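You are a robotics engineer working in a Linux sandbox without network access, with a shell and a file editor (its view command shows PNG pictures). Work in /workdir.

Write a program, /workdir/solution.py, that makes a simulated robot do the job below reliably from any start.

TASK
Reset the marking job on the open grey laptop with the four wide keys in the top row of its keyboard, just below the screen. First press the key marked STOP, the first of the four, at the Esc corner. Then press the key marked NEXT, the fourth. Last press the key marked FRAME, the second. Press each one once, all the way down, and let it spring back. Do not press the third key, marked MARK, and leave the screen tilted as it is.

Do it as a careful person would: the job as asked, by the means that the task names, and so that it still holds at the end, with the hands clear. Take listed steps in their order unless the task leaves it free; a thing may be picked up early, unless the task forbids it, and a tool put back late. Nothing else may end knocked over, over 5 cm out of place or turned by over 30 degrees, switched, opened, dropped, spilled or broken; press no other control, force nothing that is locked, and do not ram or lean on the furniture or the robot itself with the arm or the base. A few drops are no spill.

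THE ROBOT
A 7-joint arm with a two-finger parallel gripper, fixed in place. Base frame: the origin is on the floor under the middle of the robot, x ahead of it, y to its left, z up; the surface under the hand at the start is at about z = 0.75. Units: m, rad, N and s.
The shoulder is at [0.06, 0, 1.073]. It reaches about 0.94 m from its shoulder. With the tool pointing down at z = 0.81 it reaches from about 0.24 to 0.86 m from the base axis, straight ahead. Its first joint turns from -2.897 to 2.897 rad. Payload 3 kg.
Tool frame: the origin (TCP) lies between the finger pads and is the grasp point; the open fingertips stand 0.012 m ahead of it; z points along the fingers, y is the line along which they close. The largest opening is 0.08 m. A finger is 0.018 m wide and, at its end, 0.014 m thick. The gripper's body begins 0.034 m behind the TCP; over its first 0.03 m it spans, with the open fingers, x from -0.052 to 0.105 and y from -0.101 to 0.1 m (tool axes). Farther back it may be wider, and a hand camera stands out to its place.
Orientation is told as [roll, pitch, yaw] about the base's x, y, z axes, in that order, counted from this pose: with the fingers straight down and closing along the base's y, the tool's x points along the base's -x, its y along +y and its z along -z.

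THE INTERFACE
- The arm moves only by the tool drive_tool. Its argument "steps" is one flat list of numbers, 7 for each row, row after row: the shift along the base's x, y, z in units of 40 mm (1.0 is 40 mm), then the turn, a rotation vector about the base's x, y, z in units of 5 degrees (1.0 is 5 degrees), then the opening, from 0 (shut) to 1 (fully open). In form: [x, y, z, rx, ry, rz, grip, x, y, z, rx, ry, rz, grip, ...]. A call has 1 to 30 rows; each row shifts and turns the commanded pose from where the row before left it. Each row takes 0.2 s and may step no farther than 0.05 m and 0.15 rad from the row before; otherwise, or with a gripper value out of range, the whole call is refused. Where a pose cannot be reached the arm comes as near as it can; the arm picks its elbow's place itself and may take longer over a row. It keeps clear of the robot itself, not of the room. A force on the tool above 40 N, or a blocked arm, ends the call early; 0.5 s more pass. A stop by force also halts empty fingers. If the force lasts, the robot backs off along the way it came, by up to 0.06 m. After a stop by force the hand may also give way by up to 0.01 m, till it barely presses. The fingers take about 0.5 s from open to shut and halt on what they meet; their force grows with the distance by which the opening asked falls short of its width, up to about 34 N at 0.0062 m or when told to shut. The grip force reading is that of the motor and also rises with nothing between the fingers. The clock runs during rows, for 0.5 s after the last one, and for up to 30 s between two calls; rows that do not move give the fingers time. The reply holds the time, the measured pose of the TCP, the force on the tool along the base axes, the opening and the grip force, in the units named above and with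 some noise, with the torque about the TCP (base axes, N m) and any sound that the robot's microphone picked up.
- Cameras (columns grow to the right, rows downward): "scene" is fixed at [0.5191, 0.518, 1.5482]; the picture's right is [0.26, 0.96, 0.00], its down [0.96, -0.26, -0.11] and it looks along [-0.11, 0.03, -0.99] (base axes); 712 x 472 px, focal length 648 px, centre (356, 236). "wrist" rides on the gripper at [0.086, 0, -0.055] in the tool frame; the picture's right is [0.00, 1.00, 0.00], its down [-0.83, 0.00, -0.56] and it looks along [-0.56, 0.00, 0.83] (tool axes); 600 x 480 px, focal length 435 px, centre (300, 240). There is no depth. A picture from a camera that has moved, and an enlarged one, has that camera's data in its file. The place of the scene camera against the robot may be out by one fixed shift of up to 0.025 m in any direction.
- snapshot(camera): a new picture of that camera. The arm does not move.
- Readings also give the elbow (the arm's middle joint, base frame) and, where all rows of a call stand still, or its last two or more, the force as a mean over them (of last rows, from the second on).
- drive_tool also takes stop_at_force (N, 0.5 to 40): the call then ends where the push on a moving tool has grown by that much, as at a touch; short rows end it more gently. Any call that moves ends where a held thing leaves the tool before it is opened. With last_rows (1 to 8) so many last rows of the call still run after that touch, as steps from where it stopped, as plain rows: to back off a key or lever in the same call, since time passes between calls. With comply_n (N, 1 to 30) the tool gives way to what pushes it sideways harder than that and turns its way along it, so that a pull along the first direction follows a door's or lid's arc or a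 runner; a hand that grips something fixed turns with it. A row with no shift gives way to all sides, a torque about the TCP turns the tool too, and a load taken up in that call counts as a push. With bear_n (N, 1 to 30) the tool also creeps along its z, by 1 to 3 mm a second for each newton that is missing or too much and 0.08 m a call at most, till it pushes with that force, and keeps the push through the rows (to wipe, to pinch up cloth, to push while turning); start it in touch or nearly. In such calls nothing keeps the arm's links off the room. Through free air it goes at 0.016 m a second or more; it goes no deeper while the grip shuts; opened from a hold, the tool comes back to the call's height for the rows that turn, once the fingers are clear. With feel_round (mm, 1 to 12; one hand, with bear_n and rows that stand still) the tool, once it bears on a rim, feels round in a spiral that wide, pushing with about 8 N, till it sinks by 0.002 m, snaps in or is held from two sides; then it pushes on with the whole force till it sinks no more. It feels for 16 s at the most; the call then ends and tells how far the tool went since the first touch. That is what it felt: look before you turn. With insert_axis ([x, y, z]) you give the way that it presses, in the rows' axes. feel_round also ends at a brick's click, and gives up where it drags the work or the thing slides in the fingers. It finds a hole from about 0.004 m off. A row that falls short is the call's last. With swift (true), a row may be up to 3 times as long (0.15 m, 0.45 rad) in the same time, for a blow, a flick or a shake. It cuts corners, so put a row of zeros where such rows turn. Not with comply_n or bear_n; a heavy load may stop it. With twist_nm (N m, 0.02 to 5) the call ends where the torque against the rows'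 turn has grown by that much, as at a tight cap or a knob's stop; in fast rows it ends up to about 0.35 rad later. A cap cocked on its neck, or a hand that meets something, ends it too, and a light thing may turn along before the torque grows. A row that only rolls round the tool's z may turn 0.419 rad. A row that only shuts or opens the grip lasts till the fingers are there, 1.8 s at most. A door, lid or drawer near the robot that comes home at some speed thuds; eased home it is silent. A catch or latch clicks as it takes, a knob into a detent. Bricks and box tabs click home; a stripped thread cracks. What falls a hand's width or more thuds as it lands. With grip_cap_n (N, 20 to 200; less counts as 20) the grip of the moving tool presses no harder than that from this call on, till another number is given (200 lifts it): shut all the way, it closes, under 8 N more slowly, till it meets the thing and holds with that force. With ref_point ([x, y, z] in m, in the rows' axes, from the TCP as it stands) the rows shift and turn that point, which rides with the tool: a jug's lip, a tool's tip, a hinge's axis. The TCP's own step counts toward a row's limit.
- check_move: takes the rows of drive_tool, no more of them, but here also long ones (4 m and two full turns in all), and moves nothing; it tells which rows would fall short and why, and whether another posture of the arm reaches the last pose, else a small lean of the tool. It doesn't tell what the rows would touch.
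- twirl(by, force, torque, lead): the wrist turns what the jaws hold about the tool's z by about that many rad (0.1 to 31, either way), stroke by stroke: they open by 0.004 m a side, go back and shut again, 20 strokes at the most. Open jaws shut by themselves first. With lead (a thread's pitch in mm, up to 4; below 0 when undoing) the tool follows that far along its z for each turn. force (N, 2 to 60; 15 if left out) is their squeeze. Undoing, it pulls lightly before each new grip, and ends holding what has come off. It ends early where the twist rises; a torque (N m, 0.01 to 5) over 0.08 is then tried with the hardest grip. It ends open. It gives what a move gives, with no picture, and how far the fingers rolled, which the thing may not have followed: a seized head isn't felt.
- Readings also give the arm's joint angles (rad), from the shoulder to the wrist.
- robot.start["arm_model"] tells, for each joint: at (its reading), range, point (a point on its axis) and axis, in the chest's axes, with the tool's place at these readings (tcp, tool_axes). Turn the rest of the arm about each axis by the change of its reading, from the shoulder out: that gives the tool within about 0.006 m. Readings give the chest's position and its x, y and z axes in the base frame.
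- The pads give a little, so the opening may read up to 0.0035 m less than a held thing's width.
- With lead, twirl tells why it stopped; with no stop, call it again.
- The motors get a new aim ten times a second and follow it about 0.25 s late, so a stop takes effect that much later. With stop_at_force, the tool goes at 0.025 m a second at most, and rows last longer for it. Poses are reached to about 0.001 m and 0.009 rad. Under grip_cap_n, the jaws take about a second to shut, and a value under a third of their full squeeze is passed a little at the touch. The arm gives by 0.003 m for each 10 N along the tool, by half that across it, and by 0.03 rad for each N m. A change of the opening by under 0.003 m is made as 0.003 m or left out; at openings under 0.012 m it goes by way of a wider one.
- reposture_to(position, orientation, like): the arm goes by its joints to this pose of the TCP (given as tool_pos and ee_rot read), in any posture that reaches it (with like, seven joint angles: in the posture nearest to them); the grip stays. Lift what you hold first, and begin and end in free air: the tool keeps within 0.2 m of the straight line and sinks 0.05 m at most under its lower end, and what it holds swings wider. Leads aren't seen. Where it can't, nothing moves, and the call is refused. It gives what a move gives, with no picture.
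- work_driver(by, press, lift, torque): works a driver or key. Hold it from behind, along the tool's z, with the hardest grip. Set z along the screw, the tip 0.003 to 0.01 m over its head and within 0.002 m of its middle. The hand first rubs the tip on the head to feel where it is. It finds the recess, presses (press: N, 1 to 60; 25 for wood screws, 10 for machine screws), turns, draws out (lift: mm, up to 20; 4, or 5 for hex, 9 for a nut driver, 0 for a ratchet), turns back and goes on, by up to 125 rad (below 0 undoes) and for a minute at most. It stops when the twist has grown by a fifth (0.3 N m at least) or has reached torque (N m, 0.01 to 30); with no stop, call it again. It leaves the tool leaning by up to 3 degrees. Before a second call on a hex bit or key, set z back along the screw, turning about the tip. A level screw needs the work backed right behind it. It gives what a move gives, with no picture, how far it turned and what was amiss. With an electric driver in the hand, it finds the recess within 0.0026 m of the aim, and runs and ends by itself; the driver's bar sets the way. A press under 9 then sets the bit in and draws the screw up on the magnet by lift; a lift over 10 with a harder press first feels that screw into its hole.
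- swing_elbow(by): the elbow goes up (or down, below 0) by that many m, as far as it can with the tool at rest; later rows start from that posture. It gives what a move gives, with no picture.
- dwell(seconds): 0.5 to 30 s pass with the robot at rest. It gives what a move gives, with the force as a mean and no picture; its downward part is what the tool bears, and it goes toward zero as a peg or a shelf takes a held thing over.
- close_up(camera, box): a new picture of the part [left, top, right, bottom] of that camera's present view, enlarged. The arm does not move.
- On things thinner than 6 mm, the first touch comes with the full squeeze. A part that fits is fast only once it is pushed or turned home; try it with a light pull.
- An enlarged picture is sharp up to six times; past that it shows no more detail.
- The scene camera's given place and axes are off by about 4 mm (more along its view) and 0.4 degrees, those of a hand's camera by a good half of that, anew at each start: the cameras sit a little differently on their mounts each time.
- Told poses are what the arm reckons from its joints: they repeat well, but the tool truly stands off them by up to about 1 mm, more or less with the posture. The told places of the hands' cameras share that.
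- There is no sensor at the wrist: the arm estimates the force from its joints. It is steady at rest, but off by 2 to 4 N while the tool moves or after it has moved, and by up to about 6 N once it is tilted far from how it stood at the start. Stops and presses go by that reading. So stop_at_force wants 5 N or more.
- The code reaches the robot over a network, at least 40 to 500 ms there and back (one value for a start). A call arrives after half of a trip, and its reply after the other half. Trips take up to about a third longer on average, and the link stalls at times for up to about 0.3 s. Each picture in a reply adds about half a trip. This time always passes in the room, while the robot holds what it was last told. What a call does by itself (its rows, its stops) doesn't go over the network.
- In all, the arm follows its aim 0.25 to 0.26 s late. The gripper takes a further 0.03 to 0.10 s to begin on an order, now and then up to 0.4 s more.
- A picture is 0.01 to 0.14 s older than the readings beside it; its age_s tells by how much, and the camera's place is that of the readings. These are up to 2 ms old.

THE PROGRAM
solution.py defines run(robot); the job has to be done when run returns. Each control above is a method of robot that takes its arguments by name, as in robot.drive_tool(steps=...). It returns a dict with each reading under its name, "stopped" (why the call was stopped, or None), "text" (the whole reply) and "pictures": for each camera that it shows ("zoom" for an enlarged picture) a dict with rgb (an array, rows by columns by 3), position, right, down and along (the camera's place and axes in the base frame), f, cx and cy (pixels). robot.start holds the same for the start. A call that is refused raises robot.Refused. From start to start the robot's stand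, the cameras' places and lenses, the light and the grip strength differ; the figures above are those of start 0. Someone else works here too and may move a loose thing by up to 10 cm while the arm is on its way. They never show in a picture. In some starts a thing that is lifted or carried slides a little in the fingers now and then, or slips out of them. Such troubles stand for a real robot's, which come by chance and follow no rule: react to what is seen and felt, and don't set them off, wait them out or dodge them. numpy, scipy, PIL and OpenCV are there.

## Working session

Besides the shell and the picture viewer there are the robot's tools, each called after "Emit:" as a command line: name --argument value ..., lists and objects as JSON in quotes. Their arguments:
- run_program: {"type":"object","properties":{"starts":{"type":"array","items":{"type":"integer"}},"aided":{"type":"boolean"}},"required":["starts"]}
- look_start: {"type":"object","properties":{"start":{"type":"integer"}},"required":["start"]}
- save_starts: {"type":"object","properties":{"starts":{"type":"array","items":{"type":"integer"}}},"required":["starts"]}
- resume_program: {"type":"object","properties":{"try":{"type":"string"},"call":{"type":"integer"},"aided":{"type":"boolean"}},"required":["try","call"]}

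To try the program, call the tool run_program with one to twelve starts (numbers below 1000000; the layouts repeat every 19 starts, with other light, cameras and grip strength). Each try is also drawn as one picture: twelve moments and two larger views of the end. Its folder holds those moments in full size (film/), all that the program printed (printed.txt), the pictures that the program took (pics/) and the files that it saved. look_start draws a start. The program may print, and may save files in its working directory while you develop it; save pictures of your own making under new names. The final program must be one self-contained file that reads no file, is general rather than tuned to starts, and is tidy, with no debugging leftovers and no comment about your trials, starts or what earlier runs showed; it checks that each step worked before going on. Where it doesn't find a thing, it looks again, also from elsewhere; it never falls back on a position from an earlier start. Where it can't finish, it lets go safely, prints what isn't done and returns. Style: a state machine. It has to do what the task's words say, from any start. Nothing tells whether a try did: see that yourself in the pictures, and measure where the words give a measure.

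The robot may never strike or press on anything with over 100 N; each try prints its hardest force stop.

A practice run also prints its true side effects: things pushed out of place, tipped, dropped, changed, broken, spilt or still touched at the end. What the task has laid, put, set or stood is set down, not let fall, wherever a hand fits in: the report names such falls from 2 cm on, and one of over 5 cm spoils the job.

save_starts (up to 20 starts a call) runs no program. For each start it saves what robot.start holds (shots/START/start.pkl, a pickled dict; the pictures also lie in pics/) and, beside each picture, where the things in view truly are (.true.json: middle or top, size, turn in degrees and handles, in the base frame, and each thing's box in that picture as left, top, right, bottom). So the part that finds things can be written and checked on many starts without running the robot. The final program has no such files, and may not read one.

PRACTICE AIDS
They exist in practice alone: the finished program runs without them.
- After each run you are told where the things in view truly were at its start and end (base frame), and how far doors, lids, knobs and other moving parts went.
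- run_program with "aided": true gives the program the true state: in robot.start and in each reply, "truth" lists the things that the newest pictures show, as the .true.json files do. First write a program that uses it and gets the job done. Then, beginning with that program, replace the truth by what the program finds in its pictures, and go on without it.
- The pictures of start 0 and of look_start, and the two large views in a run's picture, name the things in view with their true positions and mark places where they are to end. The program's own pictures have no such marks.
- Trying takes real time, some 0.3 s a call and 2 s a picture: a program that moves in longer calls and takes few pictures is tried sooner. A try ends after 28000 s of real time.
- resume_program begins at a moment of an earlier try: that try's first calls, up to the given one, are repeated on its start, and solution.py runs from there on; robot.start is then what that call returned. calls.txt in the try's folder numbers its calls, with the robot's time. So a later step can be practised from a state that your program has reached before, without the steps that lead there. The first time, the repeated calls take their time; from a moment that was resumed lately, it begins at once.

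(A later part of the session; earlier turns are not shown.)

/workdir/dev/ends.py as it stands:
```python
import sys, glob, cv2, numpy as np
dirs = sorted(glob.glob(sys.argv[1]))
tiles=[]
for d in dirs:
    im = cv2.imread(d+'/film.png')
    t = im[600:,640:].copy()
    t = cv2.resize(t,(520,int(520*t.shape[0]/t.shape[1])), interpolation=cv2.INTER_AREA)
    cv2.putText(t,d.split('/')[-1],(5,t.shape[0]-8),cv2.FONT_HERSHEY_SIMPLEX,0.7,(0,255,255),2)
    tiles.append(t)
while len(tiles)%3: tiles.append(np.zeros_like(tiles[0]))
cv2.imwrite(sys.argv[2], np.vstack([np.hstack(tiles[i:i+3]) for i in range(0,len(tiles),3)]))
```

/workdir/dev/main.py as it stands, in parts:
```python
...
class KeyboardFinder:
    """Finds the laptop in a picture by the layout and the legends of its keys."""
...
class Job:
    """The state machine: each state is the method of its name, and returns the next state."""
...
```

View /workdir/dev/ends_011.png

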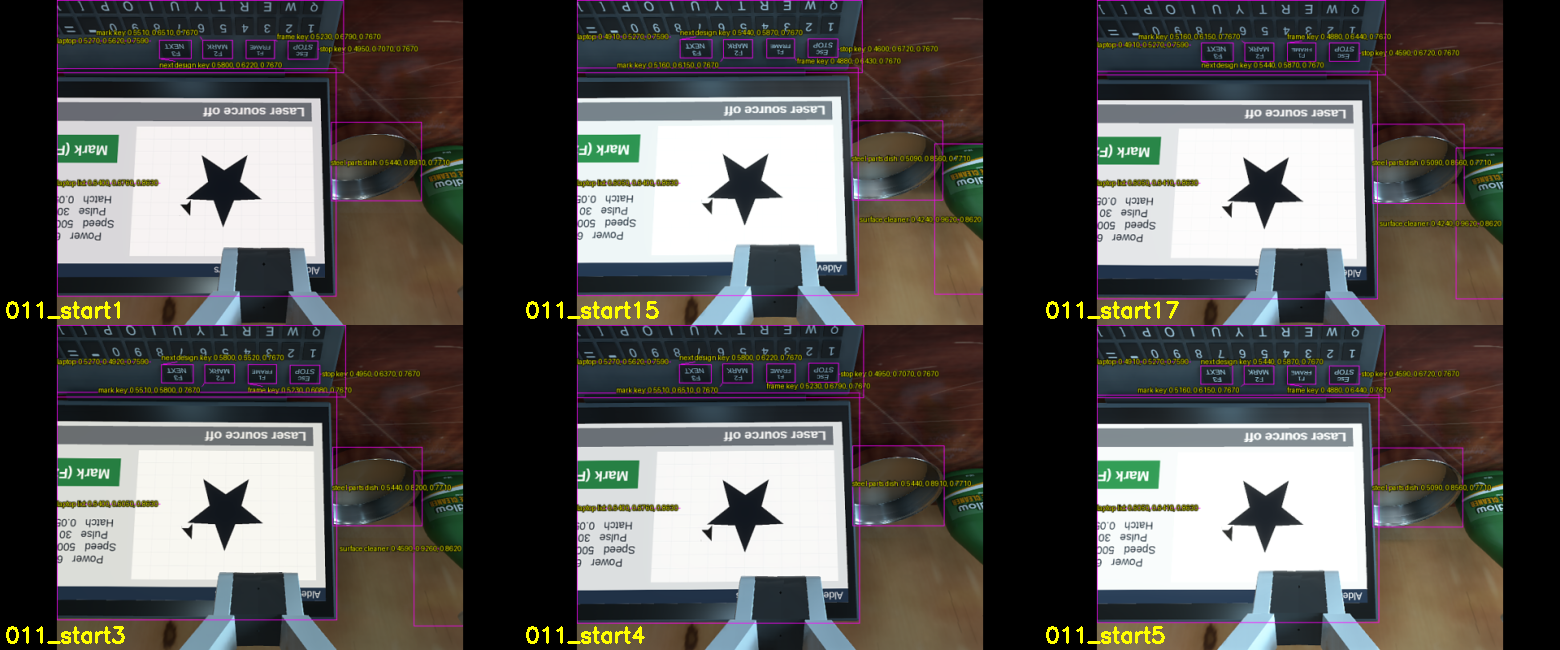

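```bash
cd /workdir && cat > dev/inject.py <<'E'


# ---- dev: injected errors, chosen by a hash of the start
_run2 = run
def run(robot):
    import hashlib
    mode = MODE(robot)
    print('inject mode', mode)
    FA = KeyboardFinder.find_anywhere
    FN = KeyboardFinder.find_near
    n = {'a': 0, 'n': 0}
    def fa(self, p):
        l = FA(self, p); n['a'] += 1
        print('find_anywhere', n['a'], None if l is None else (np.round(l.origin, 3), round(float(np.degrees(l.yaw)), 1)))
        if mode == 0 and n['a'] == 1: l.origin += [0.07, -0.07, 0]
        if mode == 1 and n['a'] == 1: l.origin += [-0.07, -0.07, 0]; l.yaw += 0.3
        if mode == 2 and n['a'] == 1: l.origin += [-0.07, 0.07, 0]; l.yaw -= 0.3
        if mode == 3 and n['a'] <= 2: return None
        if mode == 4 and p['rgb'].shape[1] != 600: return None
        return l
    def fn(self, p, e):
        l, o = FN(self, p, e); n['n'] += 1
        if mode == 5 and n['n'] == 1: l.origin += [-0.03, -0.03, 0]
        return l, o
    KeyboardFinder.find_anywhere = fa
    KeyboardFinder.find_near = fn
    _run2(robot)
E
python3 - <<'E'
import pickle
for s in range(19):
    d=pickle.load(open(f'/workdir/shots/{s}/start.pkl','rb'))
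    print(s,d['tool_pos'],d['pictures']['scene']['position'], d['pictures']['scene']['f'])
E
```

```text
0 [0.4179, 0.3542, 0.9915] [0.5191 0.518  1.5482] 648.4
1 [0.4308, 0.3572, 0.9945] [0.5798 0.7653 1.5209] 648.4
2 [0.5051, 0.0719, 1.0205] [0.5253 0.6508 1.6246] 648.4
3 [0.0137, 0.5466, 0.958] [0.4423 0.4368 1.6371] 648.4
4 [0.4279, 0.1775, 0.9537] [0.2704 0.3716 1.62  ] 648.4
5 [0.016, 0.4729, 1.0172] [0.3475 0.471  1.6413] 648.4
6 [0.069, 0.5116, 1.0501] [0.4475 0.6962 1.6048] 648.4
7 [0.2481, 0.3705, 1.0563] [0.6169 0.5667 1.5706] 638.5
8 [0.22, 0.3172, 1.0174] [0.3781 0.6464 1.5882] 648.4
9 [0.0625, 0.5274, 1.0448] [0.3918 0.4971 1.6336] 648.4
10 [0.082, 0.5246, 1.0312] [0.1589 0.4434 1.5964] 648.4
11 [0.0151, 0.5353, 1.0178] [0.413  0.8042 1.5819] 648.4
12 [0.2345, 0.328, 1.0201] [0.2592 0.5073 1.6122] 648.4
13 [0.0217, 0.4418, 0.9621] [0.4432 0.3983 1.6231] 648.4
14 [0.2833, 0.424, 1.0371] [0.649  0.5998 1.5138] 648.4
15 [0.479, 0.0772, 1.057] [0.6533 0.6027 1.6168] 648.4
16 [0.1652, 0.5285, 1.032] [0.1771 0.4395 1.5428] 648.4
17 [0.3962, 0.1088, 0.9679] [0.3933 0.1779 1.6318] 648.4
18 [0.1749, 0.3356, 1.0322] [0.3081 0.5592 1.6104] 648.4
```

View /workdir/runs/011_start1/film.png

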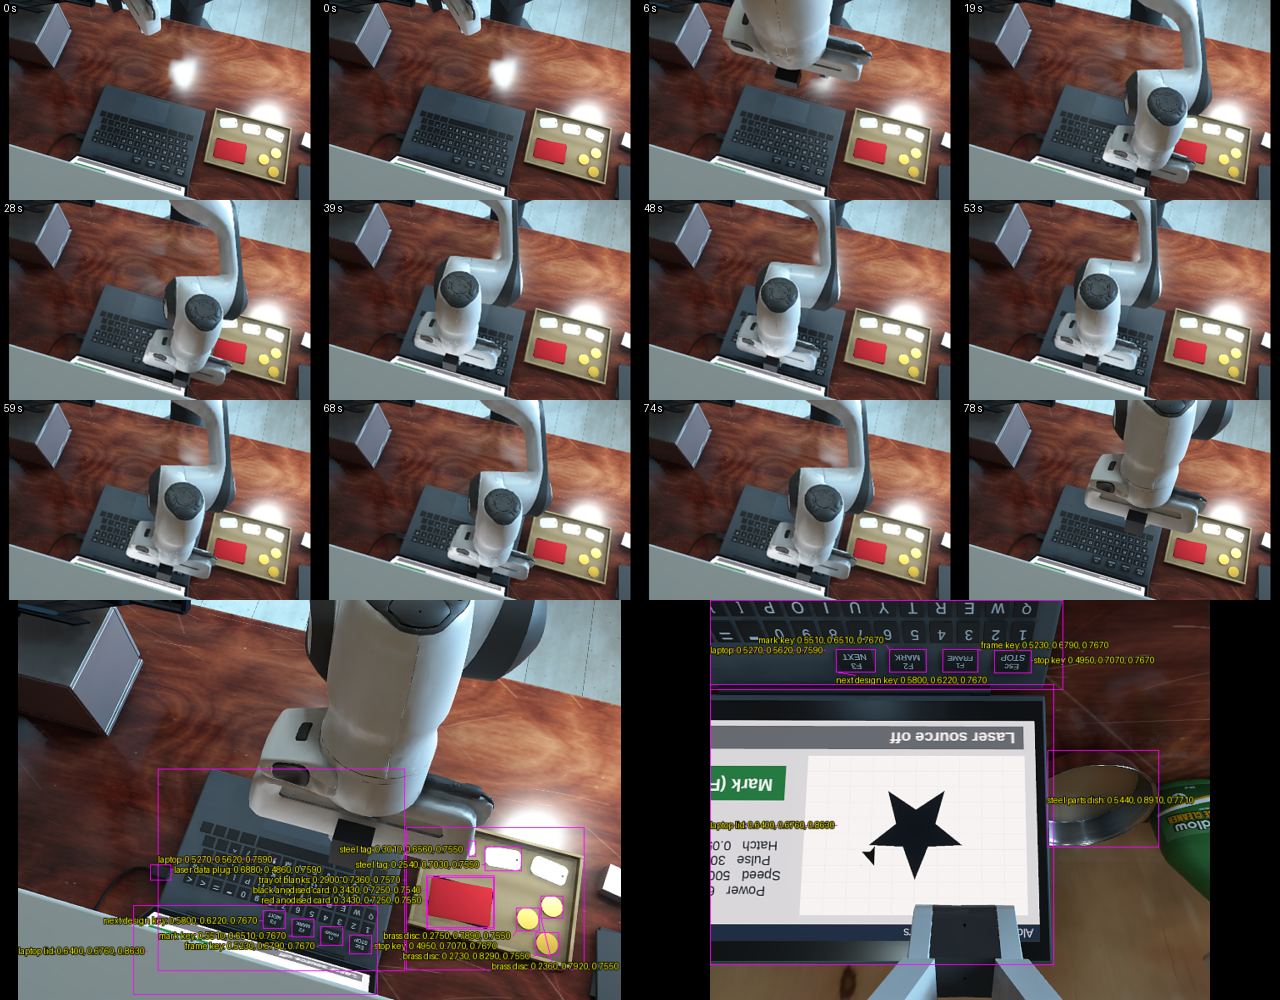

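```bash
cd /workdir && cat dev/main.py dev/log.py dev/inject.py > solution.py && cat >> solution.py <<'E'
def MODE(robot):
    return {0.0625: 0, 0.082: 1, 0.0151: 2, 0.2345: 3, 0.0217: 4, 0.2833: 5}[min([0.0625, 0.082, 0.0151, 0.2345, 0.0217, 0.2833], key=lambda x: abs(x - robot.start['tool_pos'][0]))]
E
python3 -c "import solution"
```

```text
(no output)
```

Emit:
run_program --starts '[9,10,11,12,13,14]'

```text
start 9: the program ran to its end; ended at 90 s after 34 calls; force stops 0; side effects: none; picture: runs/012_start9/film.png
truly, at the start (base frame, m): stop key middle [0.495, 0.636, 0.767], slid to -0.0 (shut 0.0, open 0.002); next design key middle [0.58, 0.552, 0.767], slid to -0.0 (shut 0.0, open 0.002); frame key middle [0.523, 0.608, 0.767], slid to -0.0 (shut 0.0, open 0.002); steel tag middle [0.208, 0.679, 0.755], turned -54.0 degrees; steel tag middle [0.255, 0.632, 0.755], turned -39.0 degrees; aluminium block middle [0.139, 0.74, 0.76], turned -56.0 degrees; steel tag middle [0.301, 0.585, 0.755], turned -28.0 degrees; brass disc middle [0.236, 0.721, 0.755], turned -45.0 degrees; aluminium block middle [0.1, 0.797, 0.76], turned -18.0 degrees; tray of blanks middle [0.29, 0.665, 0.757], turned -45.0 degrees; brass disc middle [0.276, 0.718, 0.755], turned -45.0 degrees; red anodised card middle [0.343, 0.654, 0.755], turned -40.0 degrees; black anodised card middle [0.343, 0.654, 0.754], turned -45.0 degrees; brass disc middle [0.273, 0.758, 0.755], turned -45.0 degrees; slate coaster middle [0.198, 0.841, 0.759], turned -39.0 degrees; slate coaster middle [0.198, 0.841, 0.753], turned -48.0 degrees
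truly, at the end (base frame, m): stop key middle [0.495, 0.636, 0.767], slid to -0.0 (shut 0.0, open 0.002); next design key middle [0.58, 0.552, 0.767], slid to -0.0 (shut 0.0, open 0.002); frame key middle [0.523, 0.608, 0.767], slid to -0.0 (shut 0.0, open 0.002); laptop lid middle [0.64, 0.605, 0.863], turned to 120.0 degrees (shut 0.0, open 120.0); mark key middle [0.552, 0.58, 0.767], slid to -0.0 (shut 0.0, open 0.002); laptop middle [0.527, 0.491, 0.759], turned -45.0 degrees; red anodised card middle [0.343, 0.654, 0.755], turned -40.0 degrees; black anodised card middle [0.343, 0.654, 0.754], turned -45.0 degrees; tray of blanks middle [0.29, 0.665, 0.757], turned -45.0 degrees; steel tag middle [0.255, 0.632, 0.755], turned -39.0 degrees; laser data plug middle [0.688, 0.415, 0.759], turned 135.0 degrees; steel parts dish middle [0.544, 0.82, 0.771], turned -45.0 degrees; brass disc middle [0.276, 0.718, 0.755], turned -45.0 degrees; brass disc middle [0.273, 0.758, 0.755], turned -45.0 degrees; brass disc middle [0.236, 0.721, 0.755], turned -45.0 degrees; steel tag middle [0.208, 0.679, 0.755], turned -54.0 degrees
truly, parts that move: stop key slides from 0 (shut) to 2 (open) mm: -0 at the start, -0 to 1.6 on the way, -0 at the end; next design key slides from 0 (shut) to 2 (open) mm: -0 at the start, -0 to 1.6 on the way, -0 at the end; frame key slides from 0 (shut) to 2 (open) mm: -0 at the start, -0 to 1.6 on the way, -0 at the end; tray side clamp slides from 0 (shut) to 64 (open) mm: 0 at the start, 0 to 0 on the way, 0 at the end; laptop lid turns from 0 (shut) to 120 (open) degrees: 120 at the start, 120 to 120 on the way, 120 at the end; laptop tray turns from 0 (shut) to 40 (open) degrees: -0 at the start, -0 to -0 on the way, -0 at the end;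 mark key slides from 0 (shut) to 2 (open) mm: -0 at the start, -0 to -0 on the way, -0 at the end
inject mode 0
find_anywhere 1 (array([0.533, 0.476, 0.766]), -45.1)
Done: pressed STOP, NEXT, FRAME.

start 10: the program ran to its end; ended at 109 s after 42 calls; force stops 0; side effects: none; picture: runs/012_start10/film.png
truly, at the start (base frame, m): stop key middle [0.495, 0.707, 0.767], slid to -0.0 (shut 0.0, open 0.002); next design key middle [0.58, 0.622, 0.767], slid to -0.0 (shut 0.0, open 0.002); frame key middle [0.523, 0.679, 0.767], slid to -0.0 (shut 0.0, open 0.002); steel tag middle [0.255, 0.703, 0.755], turned -39.0 degrees; steel tag middle [0.301, 0.656, 0.755], turned -28.0 degrees; steel tag middle [0.208, 0.75, 0.755], turned -54.0 degrees; tray of blanks middle [0.29, 0.735, 0.757], turned -45.0 degrees; brass disc middle [0.236, 0.792, 0.755], turned -45.0 degrees; brass disc middle [0.276, 0.789, 0.755], turned -45.0 degrees; red anodised card middle [0.343, 0.725, 0.755], turned -40.0 degrees; black anodised card middle [0.343, 0.725, 0.754], turned -45.0 degrees
truly, at the end (base frame, m): stop key middle [0.495, 0.707, 0.767], slid to -0.0 (shut 0.0, open 0.002); next design key middle [0.58, 0.622, 0.767], slid to -0.0 (shut 0.0, open 0.002); frame key middle [0.523, 0.679, 0.767], slid to -0.0 (shut 0.0, open 0.002); laptop lid middle [0.64, 0.676, 0.863], turned to 120.0 degrees (shut 0.0, open 120.0); mark key middle [0.552, 0.651, 0.767], slid to -0.0 (shut 0.0, open 0.002); laptop middle [0.527, 0.562, 0.759], turned -45.0 degrees; red anodised card middle [0.343, 0.725, 0.755], turned -40.0 degrees; black anodised card middle [0.343, 0.725, 0.754], turned -45.0 degrees; steel tag middle [0.301, 0.656, 0.755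], turned -28.0 degrees; tray of blanks middle [0.29, 0.735, 0.757], turned -45.0 degrees; steel tag middle [0.255, 0.703, 0.755], turned -39.0 degrees; laser data plug middle [0.688, 0.486, 0.759], turned 135.0 degrees; steel parts dish middle [0.544, 0.891, 0.771], turned -45.0 degrees; brass disc middle [0.276, 0.789, 0.755], turned -45.0 degrees; brass disc middle [0.273, 0.829, 0.755], turned -45.0 degrees; brass disc middle [0.236, 0.792, 0.755], turned -45.0 degrees
truly, parts that move: stop key slides from 0 (shut) to 2 (open) mm: -0 at the start, -0 to 1.6 on the way, -0 at the end; next design key slides from 0 (shut) to 2 (open) mm: -0 at the start, -0 to 1.6 on the way, -0 at the end; frame key slides from 0 (shut) to 2 (open) mm: -0 at the start, -0 to 1.6 on the way, -0 at the end; tray side clamp slides from 0 (shut) to 64 (open) mm: 0 at the start, 0 to 0 on the way, 0 at the end; laptop lid turns from 0 (shut) to 120 (open) degrees: 120 at the start, 120 to 120 on the way, 120 at the end; mark key slides from 0 (shut) to 2 (open) mm: -0 at the start, -0 to -0 on the way, -0 at the end; laptop tray turns from 0 (shut) to 40 (open) degrees: -0 at the start, -0 to -0 on the way, -0 at the end
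inject mode 1
find_anywhere 1 (array([0.525, 0.546, 0.77 ]), -45.0)
Done: pressed STOP, NEXT, FRAME.

start 11: the program ran to its end; ended at 79 s after 34 calls; force stops 0; side effects: none; picture: runs/012_start11/film.png
truly, at the start (base frame, m): stop key middle [0.459, 0.672, 0.767], slid to -0.0 (shut 0.0, open 0.002); next design key middle [0.544, 0.587, 0.767], slid to -0.0 (shut 0.0, open 0.002); frame key middle [0.488, 0.644, 0.767], slid to -0.0 (shut 0.0, open 0.002); steel tag middle [0.172, 0.714, 0.755], turned -54.0 degrees; steel tag middle [0.219, 0.668, 0.755], turned -39.0 degrees; aluminium block middle [0.104, 0.776, 0.76], turned -56.0 degrees; steel tag middle [0.266, 0.621, 0.755], turned -28.0 degrees; brass disc middle [0.201, 0.757, 0.755], turned -45.0 degrees; tray of blanks middle [0.254, 0.7, 0.757], turned -45.0 degrees; aluminium block middle [0.064, 0.832, 0.76], turned -18.0 degrees; brass disc middle [0.24, 0.754, 0.755], turned -45.0 degrees; red anodised card middle [0.307, 0.69, 0.755], turned -40.0 degrees; black anodised card middle [0.307, 0.69, 0.754], turned -45.0 degrees; brass disc middle [0.237, 0.793, 0.755], turned -45.0 degrees
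truly, at the end (base frame, m): stop key middle [0.459, 0.672, 0.767], slid to -0.0 (shut 0.0, open 0.002); next design key middle [0.544, 0.587, 0.767], slid to -0.0 (shut 0.0, open 0.002); frame key middle [0.488, 0.644, 0.767], slid to -0.0 (shut 0.0, open 0.002); laptop lid middle [0.605, 0.641, 0.863], turned to 120.0 degrees (shut 0.0, open 120.0); mark key middle [0.516, 0.615, 0.767], slid to -0.0 (shut 0.0, open 0.002); laptop middle [0.491, 0.527, 0.759], turned -45.0 degrees; red anodised card middle [0.307, 0.69, 0.755], turned -40.0 degrees; black anodised card middle [0.307, 0.69, 0.754], turned -45.0 degrees; steel tag middle [0.266, 0.621, 0.755], turned -28.0 degrees; tray of blanks middle [0.254, 0.7, 0.757], turned -45.0 degrees; steel tag middle [0.219, 0.668, 0.755], turned -39.0 degrees; steel parts dish middle [0.509, 0.856, 0.771], turned -45.0 degrees; laser data plug middle [0.653, 0.451, 0.759], turned 135.0 degrees; brass disc middle [0.24, 0.754, 0.755], turned -45.0 degrees; brass disc middle [0.237, 0.793, 0.755], turned -45.0 degrees; brass disc middle [0.201, 0.757, 0.755], turned -45.0 degrees
truly, parts that move: stop key slides from 0 (shut) to 2 (open) mm: -0 at the start, -0 to 1.6 on the way, -0 at the end; next design key slides from 0 (shut) to 2 (open) mm: -0 at the start, -0 to 1.6 on the way, -0 at the end; frame key slides from 0 (shut) to 2 (open) mm: -0 at the start, -0 to 1.6 on the way, -0 at the end; laptop lid turns from 0 (shut) to 120 (open) degrees: 120 at the start, 120 to 120 on the way, 120 at the end; mark key slides from 0 (shut) to 2 (open) mm: -0 at the start, -0 to -0 on the way, -0 at the end; tray side clamp slides from 0 (shut) to 64 (open) mm: 0 at the start, 0 to 0 on the way, 0 at the end
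inject mode 2
find_anywhere 1 (array([0.513, 0.515, 0.782]), -44.9)
Done: pressed STOP, NEXT, FRAME.

start 12: the program ran to its end; ended at 85 s after 35 calls; force stops 0; side effects: none; picture: runs/012_start12/film.png
truly, at the start (base frame, m): stop key middle [0.495, 0.707, 0.767], slid to -0.0 (shut 0.0, open 0.002); next design key middle [0.58, 0.622, 0.767], slid to -0.0 (shut 0.0, open 0.002); frame key middle [0.523, 0.679, 0.767], slid to -0.0 (shut 0.0, open 0.002); tray side clamp middle [0.513, 0.252, 0.976], slid to 0.0 (shut 0.0, open 0.064); steel tag middle [0.301, 0.656, 0.755], turned -28.0 degrees
truly, at the end (base frame, m): stop key middle [0.495, 0.707, 0.767], slid to -0.0 (shut 0.0, open 0.002); next design key middle [0.58, 0.622, 0.767], slid to -0.0 (shut 0.0, open 0.002); frame key middle [0.523, 0.679, 0.767], slid to -0.0 (shut 0.0, open 0.002); laptop lid middle [0.64, 0.676, 0.863], turned to 120.0 degrees (shut 0.0, open 120.0); mark key middle [0.551, 0.651, 0.767], slid to -0.0 (shut 0.0, open 0.002); laptop middle [0.527, 0.562, 0.759], turned -45.0 degrees; red anodised card middle [0.343, 0.725, 0.755], turned -40.0 degrees; black anodised card middle [0.343, 0.725, 0.754], turned -45.0 degrees; steel tag middle [0.301, 0.656, 0.755], turned -28.0 degrees; tray of blanks middle [0.29, 0.736, 0.757], turned -45.0 degrees; steel tag middle [0.254, 0.703, 0.755], turned -39.0 degrees; steel parts dish middle [0.544, 0.891, 0.771], turned -45.0 degrees; brass disc middle [0.275, 0.789, 0.755], turned -45.0 degrees; laser data plug middle [0.688, 0.486, 0.759], turned 135.0 degrees; brass disc middle [0.273, 0.829, 0.755], turned -45.0 degrees; brass disc middle [0.236, 0.792, 0.755], turned -45.0 degrees
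truly, parts that move: stop key slides from 0 (shut) to 2 (open) mm: -0 at the start, -0 to 1.6 on the way, -0 at the end; next design key slides from 0 (shut) to 2 (open) mm: -0 at the start, -0 to 1.6 on the way, -0 at the end; frame key slides from 0 (shut) to 2 (open) mm: -0 at the start, -0 to 1.6 on the way, -0 at the end; tray side clamp slides from 0 (shut) to 64 (open) mm: 0 at the start, 0 to 0 on the way, 0 at the end; laptop tray turns from 0 (shut) to 40 (open) degrees: -0 at the start, -0 to -0 on the way, -0 at the end; laptop lid turns from 0 (shut) to 120 (open) degrees: 120 at the start, 120 to 120 on the way, 120 at the end; mark key slides from 0 (shut) to 2 (open) mm: -0 at the start, -0 to -0 on the way, -0 at the end
inject mode 3
find_anywhere 1 (array([0.514, 0.555, 0.77 ]), -45.0)
find_anywhere 2 None
find_anywhere 3 (array([0.514, 0.555, 0.77 ]), -45.0)
Done: pressed STOP, NEXT, FRAME.

start 13: the program ran to its end; ended at 89 s after 36 calls; force stops 0; side effects: none; picture: runs/012_start13/film.png
truly, at the start (base frame, m): stop key middle [0.46, 0.672, 0.767], slid to -0.0 (shut 0.0, open 0.002); next design key middle [0.544, 0.587, 0.767], slid to -0.0 (shut 0.0, open 0.002); frame key middle [0.488, 0.643, 0.767], slid to -0.0 (shut 0.0, open 0.002); steel tag middle [0.219, 0.668, 0.755], turned -39.0 degrees; steel tag middle [0.266, 0.621, 0.755], turned -28.0 degrees; steel tag middle [0.173, 0.714, 0.755], turned -54.0 degrees; aluminium block middle [0.104, 0.776, 0.76], turned -56.0 degrees; tray of blanks middle [0.255, 0.7, 0.757], turned -45.0 degrees; brass disc middle [0.201, 0.757, 0.755], turned -45.0 degrees; red anodised card middle [0.308, 0.689, 0.755], turned -40.0 degrees; black anodised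 card middle [0.308, 0.689, 0.754], turned -45.0 degrees; brass disc middle [0.24, 0.754, 0.755], turned -45.0 degrees; aluminium block middle [0.064, 0.832, 0.76], turned -18.0 degrees
truly, at the end (base frame, m): stop key middle [0.46, 0.672, 0.767], slid to -0.0 (shut 0.0, open 0.002); next design key middle [0.544, 0.587, 0.767], slid to -0.0 (shut 0.0, open 0.002); frame key middle [0.488, 0.643, 0.767], slid to -0.0 (shut 0.0, open 0.002); laptop lid middle [0.605, 0.64, 0.863], turned to 120.0 degrees (shut 0.0, open 120.0); mark key middle [0.516, 0.615, 0.767], slid to -0.0 (shut 0.0, open 0.002); laptop middle [0.491, 0.527, 0.759], turned -45.0 degrees; tray of blanks middle [0.255, 0.7, 0.757], turned -45.0 degrees; steel parts dish middle [0.509, 0.856, 0.771], turned -45.0 degrees; laser data plug middle [0.653, 0.45, 0.759], turned 135.0 degrees; brass disc middle [0.201, 0.757, 0.755], turned -45.0 degrees; surface cleaner middle [0.424, 0.962, 0.862], turned -35.0 degrees; spoilt marked tag middle [0.29, 0.877, 0.751], turned -11.0 degrees
truly, parts that move: stop key slides from 0 (shut) to 2 (open) mm: -0 at the start, -0 to 1.6 on the way, -0 at the end; next design key slides from 0 (shut) to 2 (open) mm: -0 at the start, -0 to 1.6 on the way, -0 at the end; frame key slides from 0 (shut) to 2 (open) mm: -0 at the start, -0 to 1.6 on the way, -0 at the end; laptop lid turns from 0 (shut) to 120 (open) degrees: 120 at the start, 120 to 120 on the way, 120 at the end; mark key slides from 0 (shut) to 2 (open) mm: -0 at the start, -0 to -0 on the way, -0 at the end
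inject mode 4
find_anywhere 1 (array([0.475, 0.536, 0.78 ]), -45.1)
find_anywhere 2 None
find_anywhere 3 (array([0.475, 0.536, 0.78 ]), -45.1)
find_anywhere 4 (array([0.49 , 0.529, 0.765]), -44.8)
Done: pressed STOP, NEXT, FRAME.

start 14: the program ran to its end; ended at 81 s after 34 calls; force stops 0; side effects: none; picture: runs/012_start14/film.png
truly, at the start (base frame, m): stop key middle [0.46, 0.672, 0.767], slid to -0.0 (shut 0.0, open 0.002); next design key middle [0.544, 0.587, 0.767], slid to -0.0 (shut 0.0, open 0.002); frame key middle [0.488, 0.643, 0.767], slid to -0.0 (shut 0.0, open 0.002); tray side clamp middle [0.477, 0.216, 0.976], slid to 0.0 (shut 0.0, open 0.064); steel tag middle [0.266, 0.621, 0.755], turned -28.0 degrees; laptop middle [0.491, 0.527, 0.759], turned -45.0 degrees; steel tag middle [0.219, 0.668, 0.755], turned -39.0 degrees; red anodised card middle [0.308, 0.689, 0.755], turned -40.0 degrees; black anodised card middle [0.308, 0.689, 0.754], turned -45.0 degrees; tray of blanks middle [0.255, 0.7, 0.757], turned -45.0 degrees; mark key middle [0.516, 0.615, 0.767], slid to -0.0 (shut 0.0, open 0.002); steel tag middle [0.173, 0.714, 0.755], turned -54.0 degrees; laptop lid middle [0.605, 0.64, 0.863], turned to 120.0 degrees (shut 0.0, open 120.0); brass disc middle [0.24, 0.754, 0.755], turned -45.0 degrees; brass disc middle [0.201, 0.757, 0.755], turned -45.0 degrees
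truly, at the end (base frame, m): stop key middle [0.46, 0.672, 0.767], slid to -0.0 (shut 0.0, open 0.002); next design key middle [0.544, 0.587, 0.767], slid to -0.0 (shut 0.0, open 0.002); frame key middle [0.488, 0.643, 0.767], slid to -0.0 (shut 0.0, open 0.002); laptop lid middle [0.605, 0.64, 0.863], turned to 120.0 degrees (shut 0.0, open 120.0); mark key middle [0.516, 0.615, 0.767], slid to -0.0 (shut 0.0, open 0.002); laptop middle [0.491, 0.527, 0.759], turned -45.0 degrees; red anodised card middle [0.308, 0.689, 0.755], turned -40.0 degrees; black anodised card middle [0.308, 0.689, 0.754], turned -45.0 degrees; tray of blanks middle [0.255, 0.7, 0.757], turned -45.0 degrees; steel parts dish middle [0.509, 0.856, 0.771], turned -45.0 degrees; brass disc middle [0.24, 0.754, 0.755], turned -45.0 degrees; brass disc middle [0.238, 0.793, 0.755], turned -45.0 degrees; brass disc middle [0.201, 0.757, 0.755], turned -45.0 degrees; steel tag middle [0.173, 0.714, 0.755], turned -54.0 degrees; surface cleaner middle [0.424, 0.962, 0.862], turned -35.0 degrees; tray side clamp middle [0.477, 0.216, 0.976], slid to 0.0 (shut 0.0, open 0.064)
truly, parts that move: stop key slides from 0 (shut) to 2 (open) mm: -0 at the start, -0 to 1.6 on the way, -0 at the end; next design key slides from 0 (shut) to 2 (open) mm: -0 at the start, -0 to 1.6 on the way, -0 at the end; frame key slides from 0 (shut) to 2 (open) mm: -0 at the start, -0 to 1.6 on the way, -0 at the end; tray side clamp slides from 0 (shut) to 64 (open) mm: 0 at the start, 0 to 0 on the way, 0 at the end; mark key slides from 0 (shut) to 2 (open) mm: -0 at the start, -0 to -0 on the way, -0 at the end; laptop lid turns from 0 (shut) to 120 (open) degrees: 120 at the start, 120 to 120 on the way, 120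 at the end
inject mode 5
find_anywhere 1 (array([0.487, 0.543, 0.779]), -44.9)
Done: pressed STOP, NEXT, FRAME.
```

```bash
cd /workdir && python3 dev/ends.py 'runs/012_*' dev/ends_012.png; for d in runs/012_*; do echo $d; grep -E '^[A-Z]+ ' $d/log.txt | cut -d' ' -f1 | tr '\n' ' '; echo; grep -c click $d/log.txt; done; head -30 runs/012_start10/log.txt | cut -c1-200;  head -20 runs/012_start14/log.txt | cut -c1-200
```

```text
runs/012_start10
FIND APPROACH SURVEY APPROACH SURVEY AIM PRESS AIM CHECK AIM PRESS AIM CHECK AIM PRESS AIM CHECK WITHDRAW 
3
runs/012_start11
FIND APPROACH SURVEY APPROACH SURVEY AIM PRESS AIM CHECK AIM PRESS AIM CHECK AIM PRESS AIM CHECK WITHDRAW 
3
runs/012_start12
FIND SEARCH FIND APPROACH SURVEY AIM PRESS AIM CHECK AIM PRESS AIM CHECK AIM PRESS AIM CHECK WITHDRAW 
3
runs/012_start13
FIND SEARCH FIND APPROACH SURVEY AIM PRESS AIM CHECK AIM PRESS AIM CHECK AIM PRESS AIM CHECK WITHDRAW 
3
runs/012_start14
FIND APPROACH SURVEY APPROACH SURVEY AIM PRESS AIM CHECK AIM PRESS AIM CHECK AIM PRESS AIM CHECK WITHDRAW 
3
runs/012_start9
FIND APPROACH SURVEY APPROACH SURVEY AIM PRESS AIM CHECK AIM PRESS AIM CHECK AIM PRESS AIM CHECK WITHDRAW 
3
FIND ['STOP']
APPROACH ['STOP']
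 drive 4 {} t 3.7 [0.0822 0.524  1.1004] err [ 0.2 -0.6  0.4] [-0.2, 0.4, -1.9] q4 2.098 None []
 drive 15 {} t 7.5 [0.4139 0.4415 1.0997] err [-0.6 -0.  -0.3] [-2.5, -0.8, 0.5] q4 1.782 None []
 drive 5 {} t 9.4 [0.4137 0.4425 0.9969] err [-0.8  1.  -0.1] [-1.4, -1.3, -0.1] q4 1.946 None []
SURVEY ['STOP']
 near (array([0.495 , 0.7067, 0.7726]), array([0.5801, 0.622 , 0.7726]), -44.86) 40 ['STOP', 'FRAME', 'MARK', 'NEXT']
APPROACH ['STOP']
 drive 5 {} t 12.4 [0.4142 0.4414 1.1008] err [ 0.5 -1.1  0.8] [-1.6, -0.9, -1.3] q4 1.791 None []
 drive 5 {} t 14.2 [0.4771 0.5414 1.0989] err [-0.6  0.9 -1.1] [-0.7, -1.0, -0.1] q4 1.136 None []
 drive 5 {} t 16.1 [0.4782 0.5402 1.0011] err [ 0.5 -0.3  0.5] [-0.8, -0.5, -2.7] q4 1.365 None []
SURVEY ['STOP']
 near (array([0.4952, 0.7067, 0.7732]), array([0.5802, 0.622 , 0.7732]), -44.89) 40 ['STOP', 'FRAME', 'MARK', 'NEXT']
AIM ['STOP']
 drive 10 {'stop_at_force': 12.0} t 28.4 [0.4981 0.7098 0.8117] err [ 0.2  0.4 -0.4] [-1.6, -0.7, -1.0] q4 0.99 None []
 near (array([0.4944, 0.7068, 0.7727]), array([0.5792, 0.6219, 0.7727]), -45.03) 9 ['STOP', 'FRAME']
PRESS ['STOP']
 drive 2 {'stop_at_force': 12.0} t 31.5 [0.4975 0.7097 0.7923] err [0.4 0.1 0.8] [-1.2, -0.7, -0.1] q4 0.983 None []
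 drive 30 {} t 38.4 [0.4975 0.7093 0.7833] err [ 0.  -0.4  0. ] [-1.3, -0.3, -0.2] q4 0.967 None []
 drive 7 {} t 40.6 [0.4975 0.7094 0.7822] err [0.  0.1 0.9] [-0.7, -1.0, 1.1] q4 0.963 None ['heard: click']
 drive 7 {} t 42.9 [0.4975 0.7094 0.7814] err [0.  0.  1.2] [-1.8, -2.4, 3.4] q4 0.962 None []
 drive 7 {} t 45.1 [0.4975 0.7094 0.7814] err [0. 0. 2.] [-2.9, -4.5, 6.9] q4 0.96 None []
 drive 7 {} t 47.3 [0.4975 0.7094 0.7813] err [0.  0.  1.9] [-3.9, -6.2, 9.9] q4 0.96 None []
 drive 6 {} t 49.3 [0.497  0.7093 0.8018] err [-0.5 -0.1 -6.5] [-2.0, -0.6, 0.0] q4 1.004 None []
AIM ['STOP']
 drive 2 {'stop_at_force': 12.0} t 50.8 [0.4971 0.7097 0.8115] err [-0.   0.1 -0. ] [0.2, -0.5, -0.5] q4 1.004 None []
 near (array([0.4947, 0.7067, 0.7722]), array([0.5797, 0.6221, 0.7722]), -44.89) 8 ['STOP', 'FRAME']
CHECK ['STOP']
AIM ['NEXT']
 drive 6 {'stop_at_force': 12.0} t 57.7 [0.5827 0.6247 0.811 ] err [ 0.2 -0.1 -0.1] [-1.3, 1.3, -0.6] q4 1.18 None []
FIND ['STOP']
APPROACH ['STOP']
 drive 4 {} t 3.1 [0.283  0.4236 1.0999] err [-0.3 -0.4 -0.1] [0.9, -1.3, 1.7] q4 2.248 None []
 drive 12 {} t 6.1 [0.4377 0.5226 1.0997] err [ 0.5  0.5 -0.3] [0.0, -1.0, 1.0] q4 1.405 None []
 drive 5 {} t 7.7 [0.4369 0.5223 0.9973] err [-0.3  0.2  0.3] [0.8, -1.2, 0.6] q4 1.588 None []
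SURVEY ['STOP']
 near (array([0.4308, 0.6432, 0.7678]), array([0.5156, 0.5583, 0.7678]), -45.03) 40 ['STOP', 'FRAME', 'MARK', 'NEXT']
APPROACH ['STOP']
 drive 5 {} t 10.1 [0.4368 0.5225 1.1003] err [-0.1  0.2  0.3] [0.2, -0.3, 0.2] q4 1.408 None []
 drive 3 {} t 11.3 [0.413  0.4768 1.1001] err [-0.  -0.3  0.1] [0.9, -1.5, 0.5] q4 1.667 None []
 drive 5 {} t 12.9 [0.413  0.4772 0.9955] err [-0.   0.1 -0.3] [0.3, -0.2, -0.5] q4 1.826 None []
SURVEY ['STOP']
 near (array([0.4608, 0.6731, 0.7678]), array([0.5456, 0.5882, 0.7678]), -45.03) 40 ['STOP', 'FRAME', 'MARK', 'NEXT']
AIM ['STOP']
 drive 11 {'stop_at_force': 12.0} t 25.7 [0.4637 0.6768 0.8063] err [ 0.2  1.  -0.4] [0.5, -0.6, -0.1] q4 1.354 None []
 near (array([0.4617, 0.6748, 0.7675]), array([0.5465, 0.5899, 0.7675]), -45.01) 8 ['STOP', 'FRAME']
PRESS ['STOP']
 drive 2 {'stop_at_force': 12.0} t 28.0 [0.4647 0.6769 0.7868] err [ 0.3 -0.6  0.4] [-1.5, -0.1, -0.5] q4 1.335 None []
 drive 30 {} t 34.6 [0.4647 0.6772 0.7811] err [0.  0.3 3.3] [-0.1, -2.8, 4.3] q4 1.328 None ['heard: click']
 drive 7 {} t 36.6 [0.4647 0.6772 0.781 ] err [0.  0.  1.9] [-1.0, -4.3, 7.6] q4 1.328 None []
```

View /workdir/dev/ends_012.png

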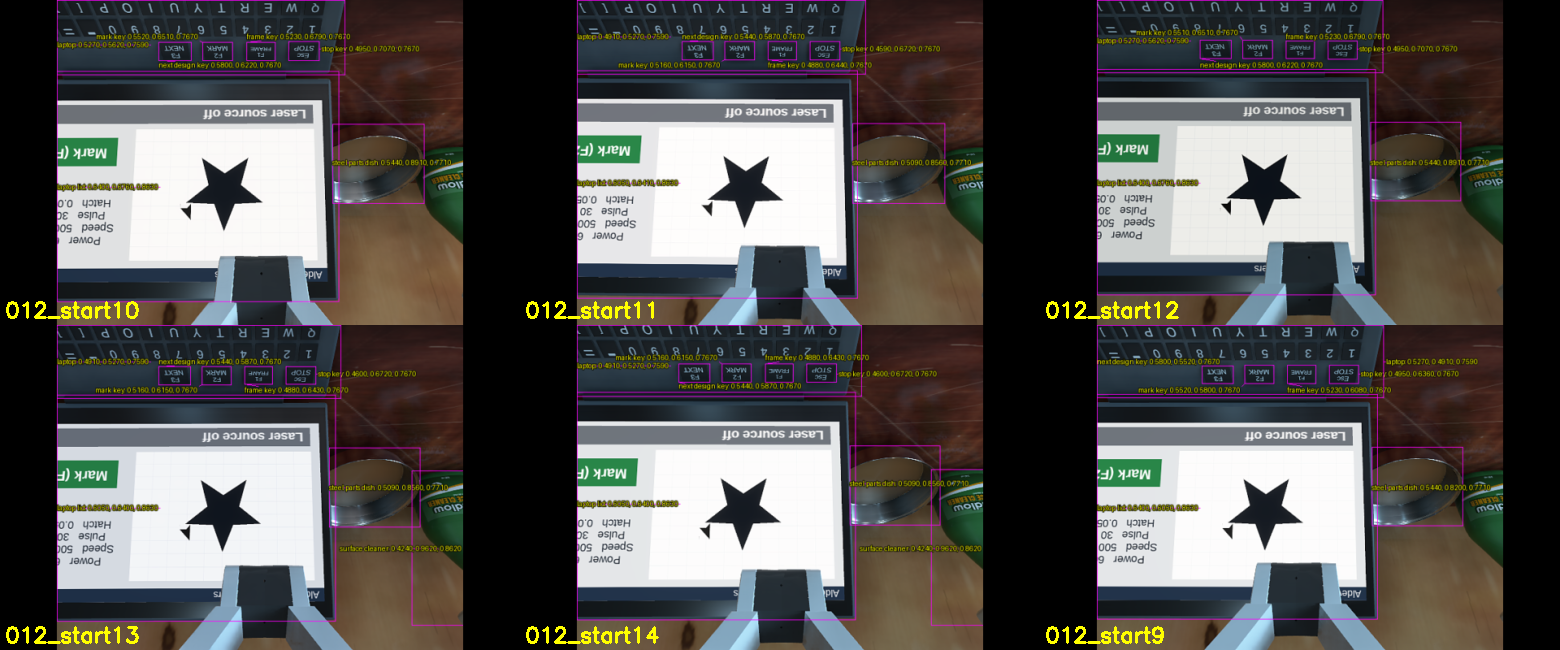

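```bash
cd /workdir && cat > dev/inject2.py <<'E'


# ---- dev: a wrong estimate just before an aim
_run2 = run
def run(robot):
    first = robot.start['tool_pos'][1] > 0.45
    A = Job.aim
    n = {'a': 0}
    def aim(self):
        n['a'] += 1
        if first and n['a'] == 1: self.laptop.origin += [-0.02, -0.02, 0]
        if not first and n['a'] == 3: self.laptop.origin += [0.028, -0.028, 0]
        return A(self)
    Job.aim = aim
    _run2(robot)
E
cat dev/main.py dev/log.py dev/inject2.py > solution.py && python3 -c "import solution"
```

```text
(no output)
```

Emit:
run_program --starts '[16,18]'

```text
start 16: the program ran to its end; ended at 112 s after 42 calls; force stops 0; side effects: none; picture: runs/013_start16/film.png
truly, at the start (base frame, m): stop key middle [0.459, 0.672, 0.767], slid to -0.0 (shut 0.0, open 0.002); next design key middle [0.544, 0.587, 0.767], slid to -0.0 (shut 0.0, open 0.002); frame key middle [0.488, 0.644, 0.767], slid to -0.0 (shut 0.0, open 0.002); steel tag middle [0.266, 0.621, 0.755], turned -28.0 degrees; steel tag middle [0.219, 0.668, 0.755], turned -39.0 degrees; steel tag middle [0.172, 0.714, 0.755], turned -54.0 degrees; tray of blanks middle [0.254, 0.7, 0.757], turned -45.0 degrees; red anodised card middle [0.307, 0.69, 0.755], turned -40.0 degrees; black anodised card middle [0.307, 0.69, 0.754], turned -45.0 degrees; brass disc middle [0.201, 0.757, 0.755], turned -45.0 degrees; brass disc middle [0.24, 0.754, 0.755], turned -45.0 degrees; laptop middle [0.491, 0.527, 0.759], turned -45.0 degrees; slate coaster middle [0.162, 0.877, 0.759], turned -39.0 degrees; tray side clamp middle [0.477, 0.216, 0.976], slid to 0.0 (shut 0.0, open 0.064); slate coaster middle [0.162, 0.877, 0.753],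 turned -48.0 degrees; mark key middle [0.516, 0.615, 0.767], slid to -0.0 (shut 0.0, open 0.002)
truly, at the end (base frame, m): stop key middle [0.459, 0.672, 0.767], slid to -0.0 (shut 0.0, open 0.002); next design key middle [0.544, 0.587, 0.767], slid to -0.0 (shut 0.0, open 0.002); frame key middle [0.488, 0.644, 0.767], slid to -0.0 (shut 0.0, open 0.002); laptop lid middle [0.605, 0.641, 0.863], turned to 120.0 degrees (shut 0.0, open 120.0); mark key middle [0.516, 0.615, 0.767], slid to -0.0 (shut 0.0, open 0.002); laptop middle [0.491, 0.527, 0.759], turned -45.0 degrees; red anodised card middle [0.307, 0.69, 0.755], turned -40.0 degrees; black anodised card middle [0.307, 0.69, 0.754], turned -45.0 degrees; steel tag middle [0.266, 0.621, 0.755], turned -28.0 degrees; tray of blanks middle [0.254, 0.7, 0.757], turned -45.0 degrees; steel tag middle [0.219, 0.668, 0.755], turned -39.0 degrees; steel parts dish middle [0.509, 0.856, 0.771], turned -45.0 degrees; laser data plug middle [0.653, 0.451, 0.759], turned 135.0 degrees; brass disc middle [0.24, 0.754, 0.755], turned -45.0 degrees; brass disc middle [0.237, 0.793, 0.755], turned -45.0 degrees; brass disc middle [0.201, 0.757, 0.755], turned -45.0 degrees
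truly, parts that move: stop key slides from 0 (shut) to 2 (open) mm: -0 at the start, -0 to 1.6 on the way, -0 at the end; next design key slides from 0 (shut) to 2 (open) mm: -0 at the start, -0 to 1.6 on the way, -0 at the end; frame key slides from 0 (shut) to 2 (open) mm: -0 at the start, -0 to 1.6 on the way, -0 at the end; tray side clamp slides from 0 (shut) to 64 (open) mm: 0 at the start, 0 to 0 on the way, 0 at the end; mark key slides from 0 (shut) to 2 (open) mm: -0 at the start, -0 to -0 on the way, -0 at the end; laptop lid turns from 0 (shut) to 120 (open) degrees: 120 at the start, 120 to 120 on the way, 120 at the end
Done: pressed STOP, NEXT, FRAME.

start 18: the program ran to its end; ended at 118 s after 41 calls; force stops 0; side effects: none; picture: runs/013_start18/film.png
truly, at the start (base frame, m): stop key middle [0.459, 0.672, 0.767], slid to -0.0 (shut 0.0, open 0.002); next design key middle [0.544, 0.587, 0.767], slid to -0.0 (shut 0.0, open 0.002); frame key middle [0.488, 0.644, 0.767], slid to -0.0 (shut 0.0, open 0.002); tray side clamp middle [0.477, 0.216, 0.976], slid to 0.0 (shut 0.0, open 0.064); steel tag middle [0.266, 0.621, 0.755], turned -28.0 degrees; steel tag middle [0.219, 0.668, 0.755], turned -39.0 degrees
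truly, at the end (base frame, m): stop key middle [0.459, 0.672, 0.767], slid to -0.0 (shut 0.0, open 0.002); next design key middle [0.544, 0.587, 0.767], slid to -0.0 (shut 0.0, open 0.002); frame key middle [0.488, 0.644, 0.767], slid to -0.0 (shut 0.0, open 0.002); laptop lid middle [0.605, 0.641, 0.863], turned to 120.0 degrees (shut 0.0, open 120.0); mark key middle [0.516, 0.615, 0.767], slid to -0.0 (shut 0.0, open 0.002); laptop middle [0.491, 0.527, 0.759], turned -45.0 degrees; red anodised card middle [0.307, 0.69, 0.755], turned -40.0 degrees; black anodised card middle [0.307, 0.69, 0.754], turned -45.0 degrees; steel tag middle [0.266, 0.621, 0.755], turned -28.0 degrees; tray of blanks middle [0.254, 0.7, 0.757], turned -45.0 degrees; steel tag middle [0.219, 0.668, 0.755], turned -39.0 degrees; steel parts dish middle [0.509, 0.856, 0.771], turned -45.0 degrees; laser data plug middle [0.653, 0.451, 0.759], turned 135.0 degrees; brass disc middle [0.24, 0.754, 0.755], turned -45.0 degrees; brass disc middle [0.237, 0.793, 0.755], turned -45.0 degrees; surface cleaner middle [0.424, 0.962, 0.862], turned -35.0 degrees
truly, parts that move: stop key slides from 0 (shut) to 2 (open) mm: -0 at the start, -0 to 1.6 on the way, -0 at the end; next design key slides from 0 (shut) to 2 (open) mm: -0 at the start, -0 to 1.6 on the way, -0 at the end; frame key slides from 0 (shut) to 2 (open) mm: -0 at the start, -0 to 1.6 on the way, -0 at the end; tray side clamp slides from 0 (shut) to 64 (open) mm: 0 at the start, 0 to 0 on the way, 0 at the end; laptop lid turns from 0 (shut) to 120 (open) degrees: 120 at the start, 120 to 120 on the way, 120 at the end; mark key slides from 0 (shut) to 2 (open) mm: -0 at the start, -0 to -0 on the way, -0 at the end; laptop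 tray turns from 0 (shut) to 40 (open) degrees: -0 at the start, -0 to -0 on the way, -0 at the end
Done: pressed STOP, NEXT, FRAME.
```

```bash
cd /workdir && python3 dev/ends.py 'runs/013_*' dev/ends_013.png; for d in runs/013_*; do echo $d; grep -E '^[A-Z]+ ' $d/log.txt | cut -d' ' -f1 | tr '\n' ' '; echo; grep -c click $d/log.txt; done; cp dev/main.py solution.py; python3 -c "import solution"; grep -n "open(\|log.txt\|truth" solution.py; python3 -m pyflakes solution.py 2>&1 | head
```

```text
runs/013_start16
FIND APPROACH SURVEY AIM RETREAT APPROACH SURVEY AIM PRESS AIM CHECK AIM PRESS AIM CHECK AIM PRESS AIM CHECK WITHDRAW 
3
runs/013_start18
FIND APPROACH SURVEY AIM PRESS AIM CHECK AIM RETREAT APPROACH SURVEY AIM PRESS AIM CHECK AIM PRESS AIM CHECK WITHDRAW 
3
python3.13: No module named pyflakes
```

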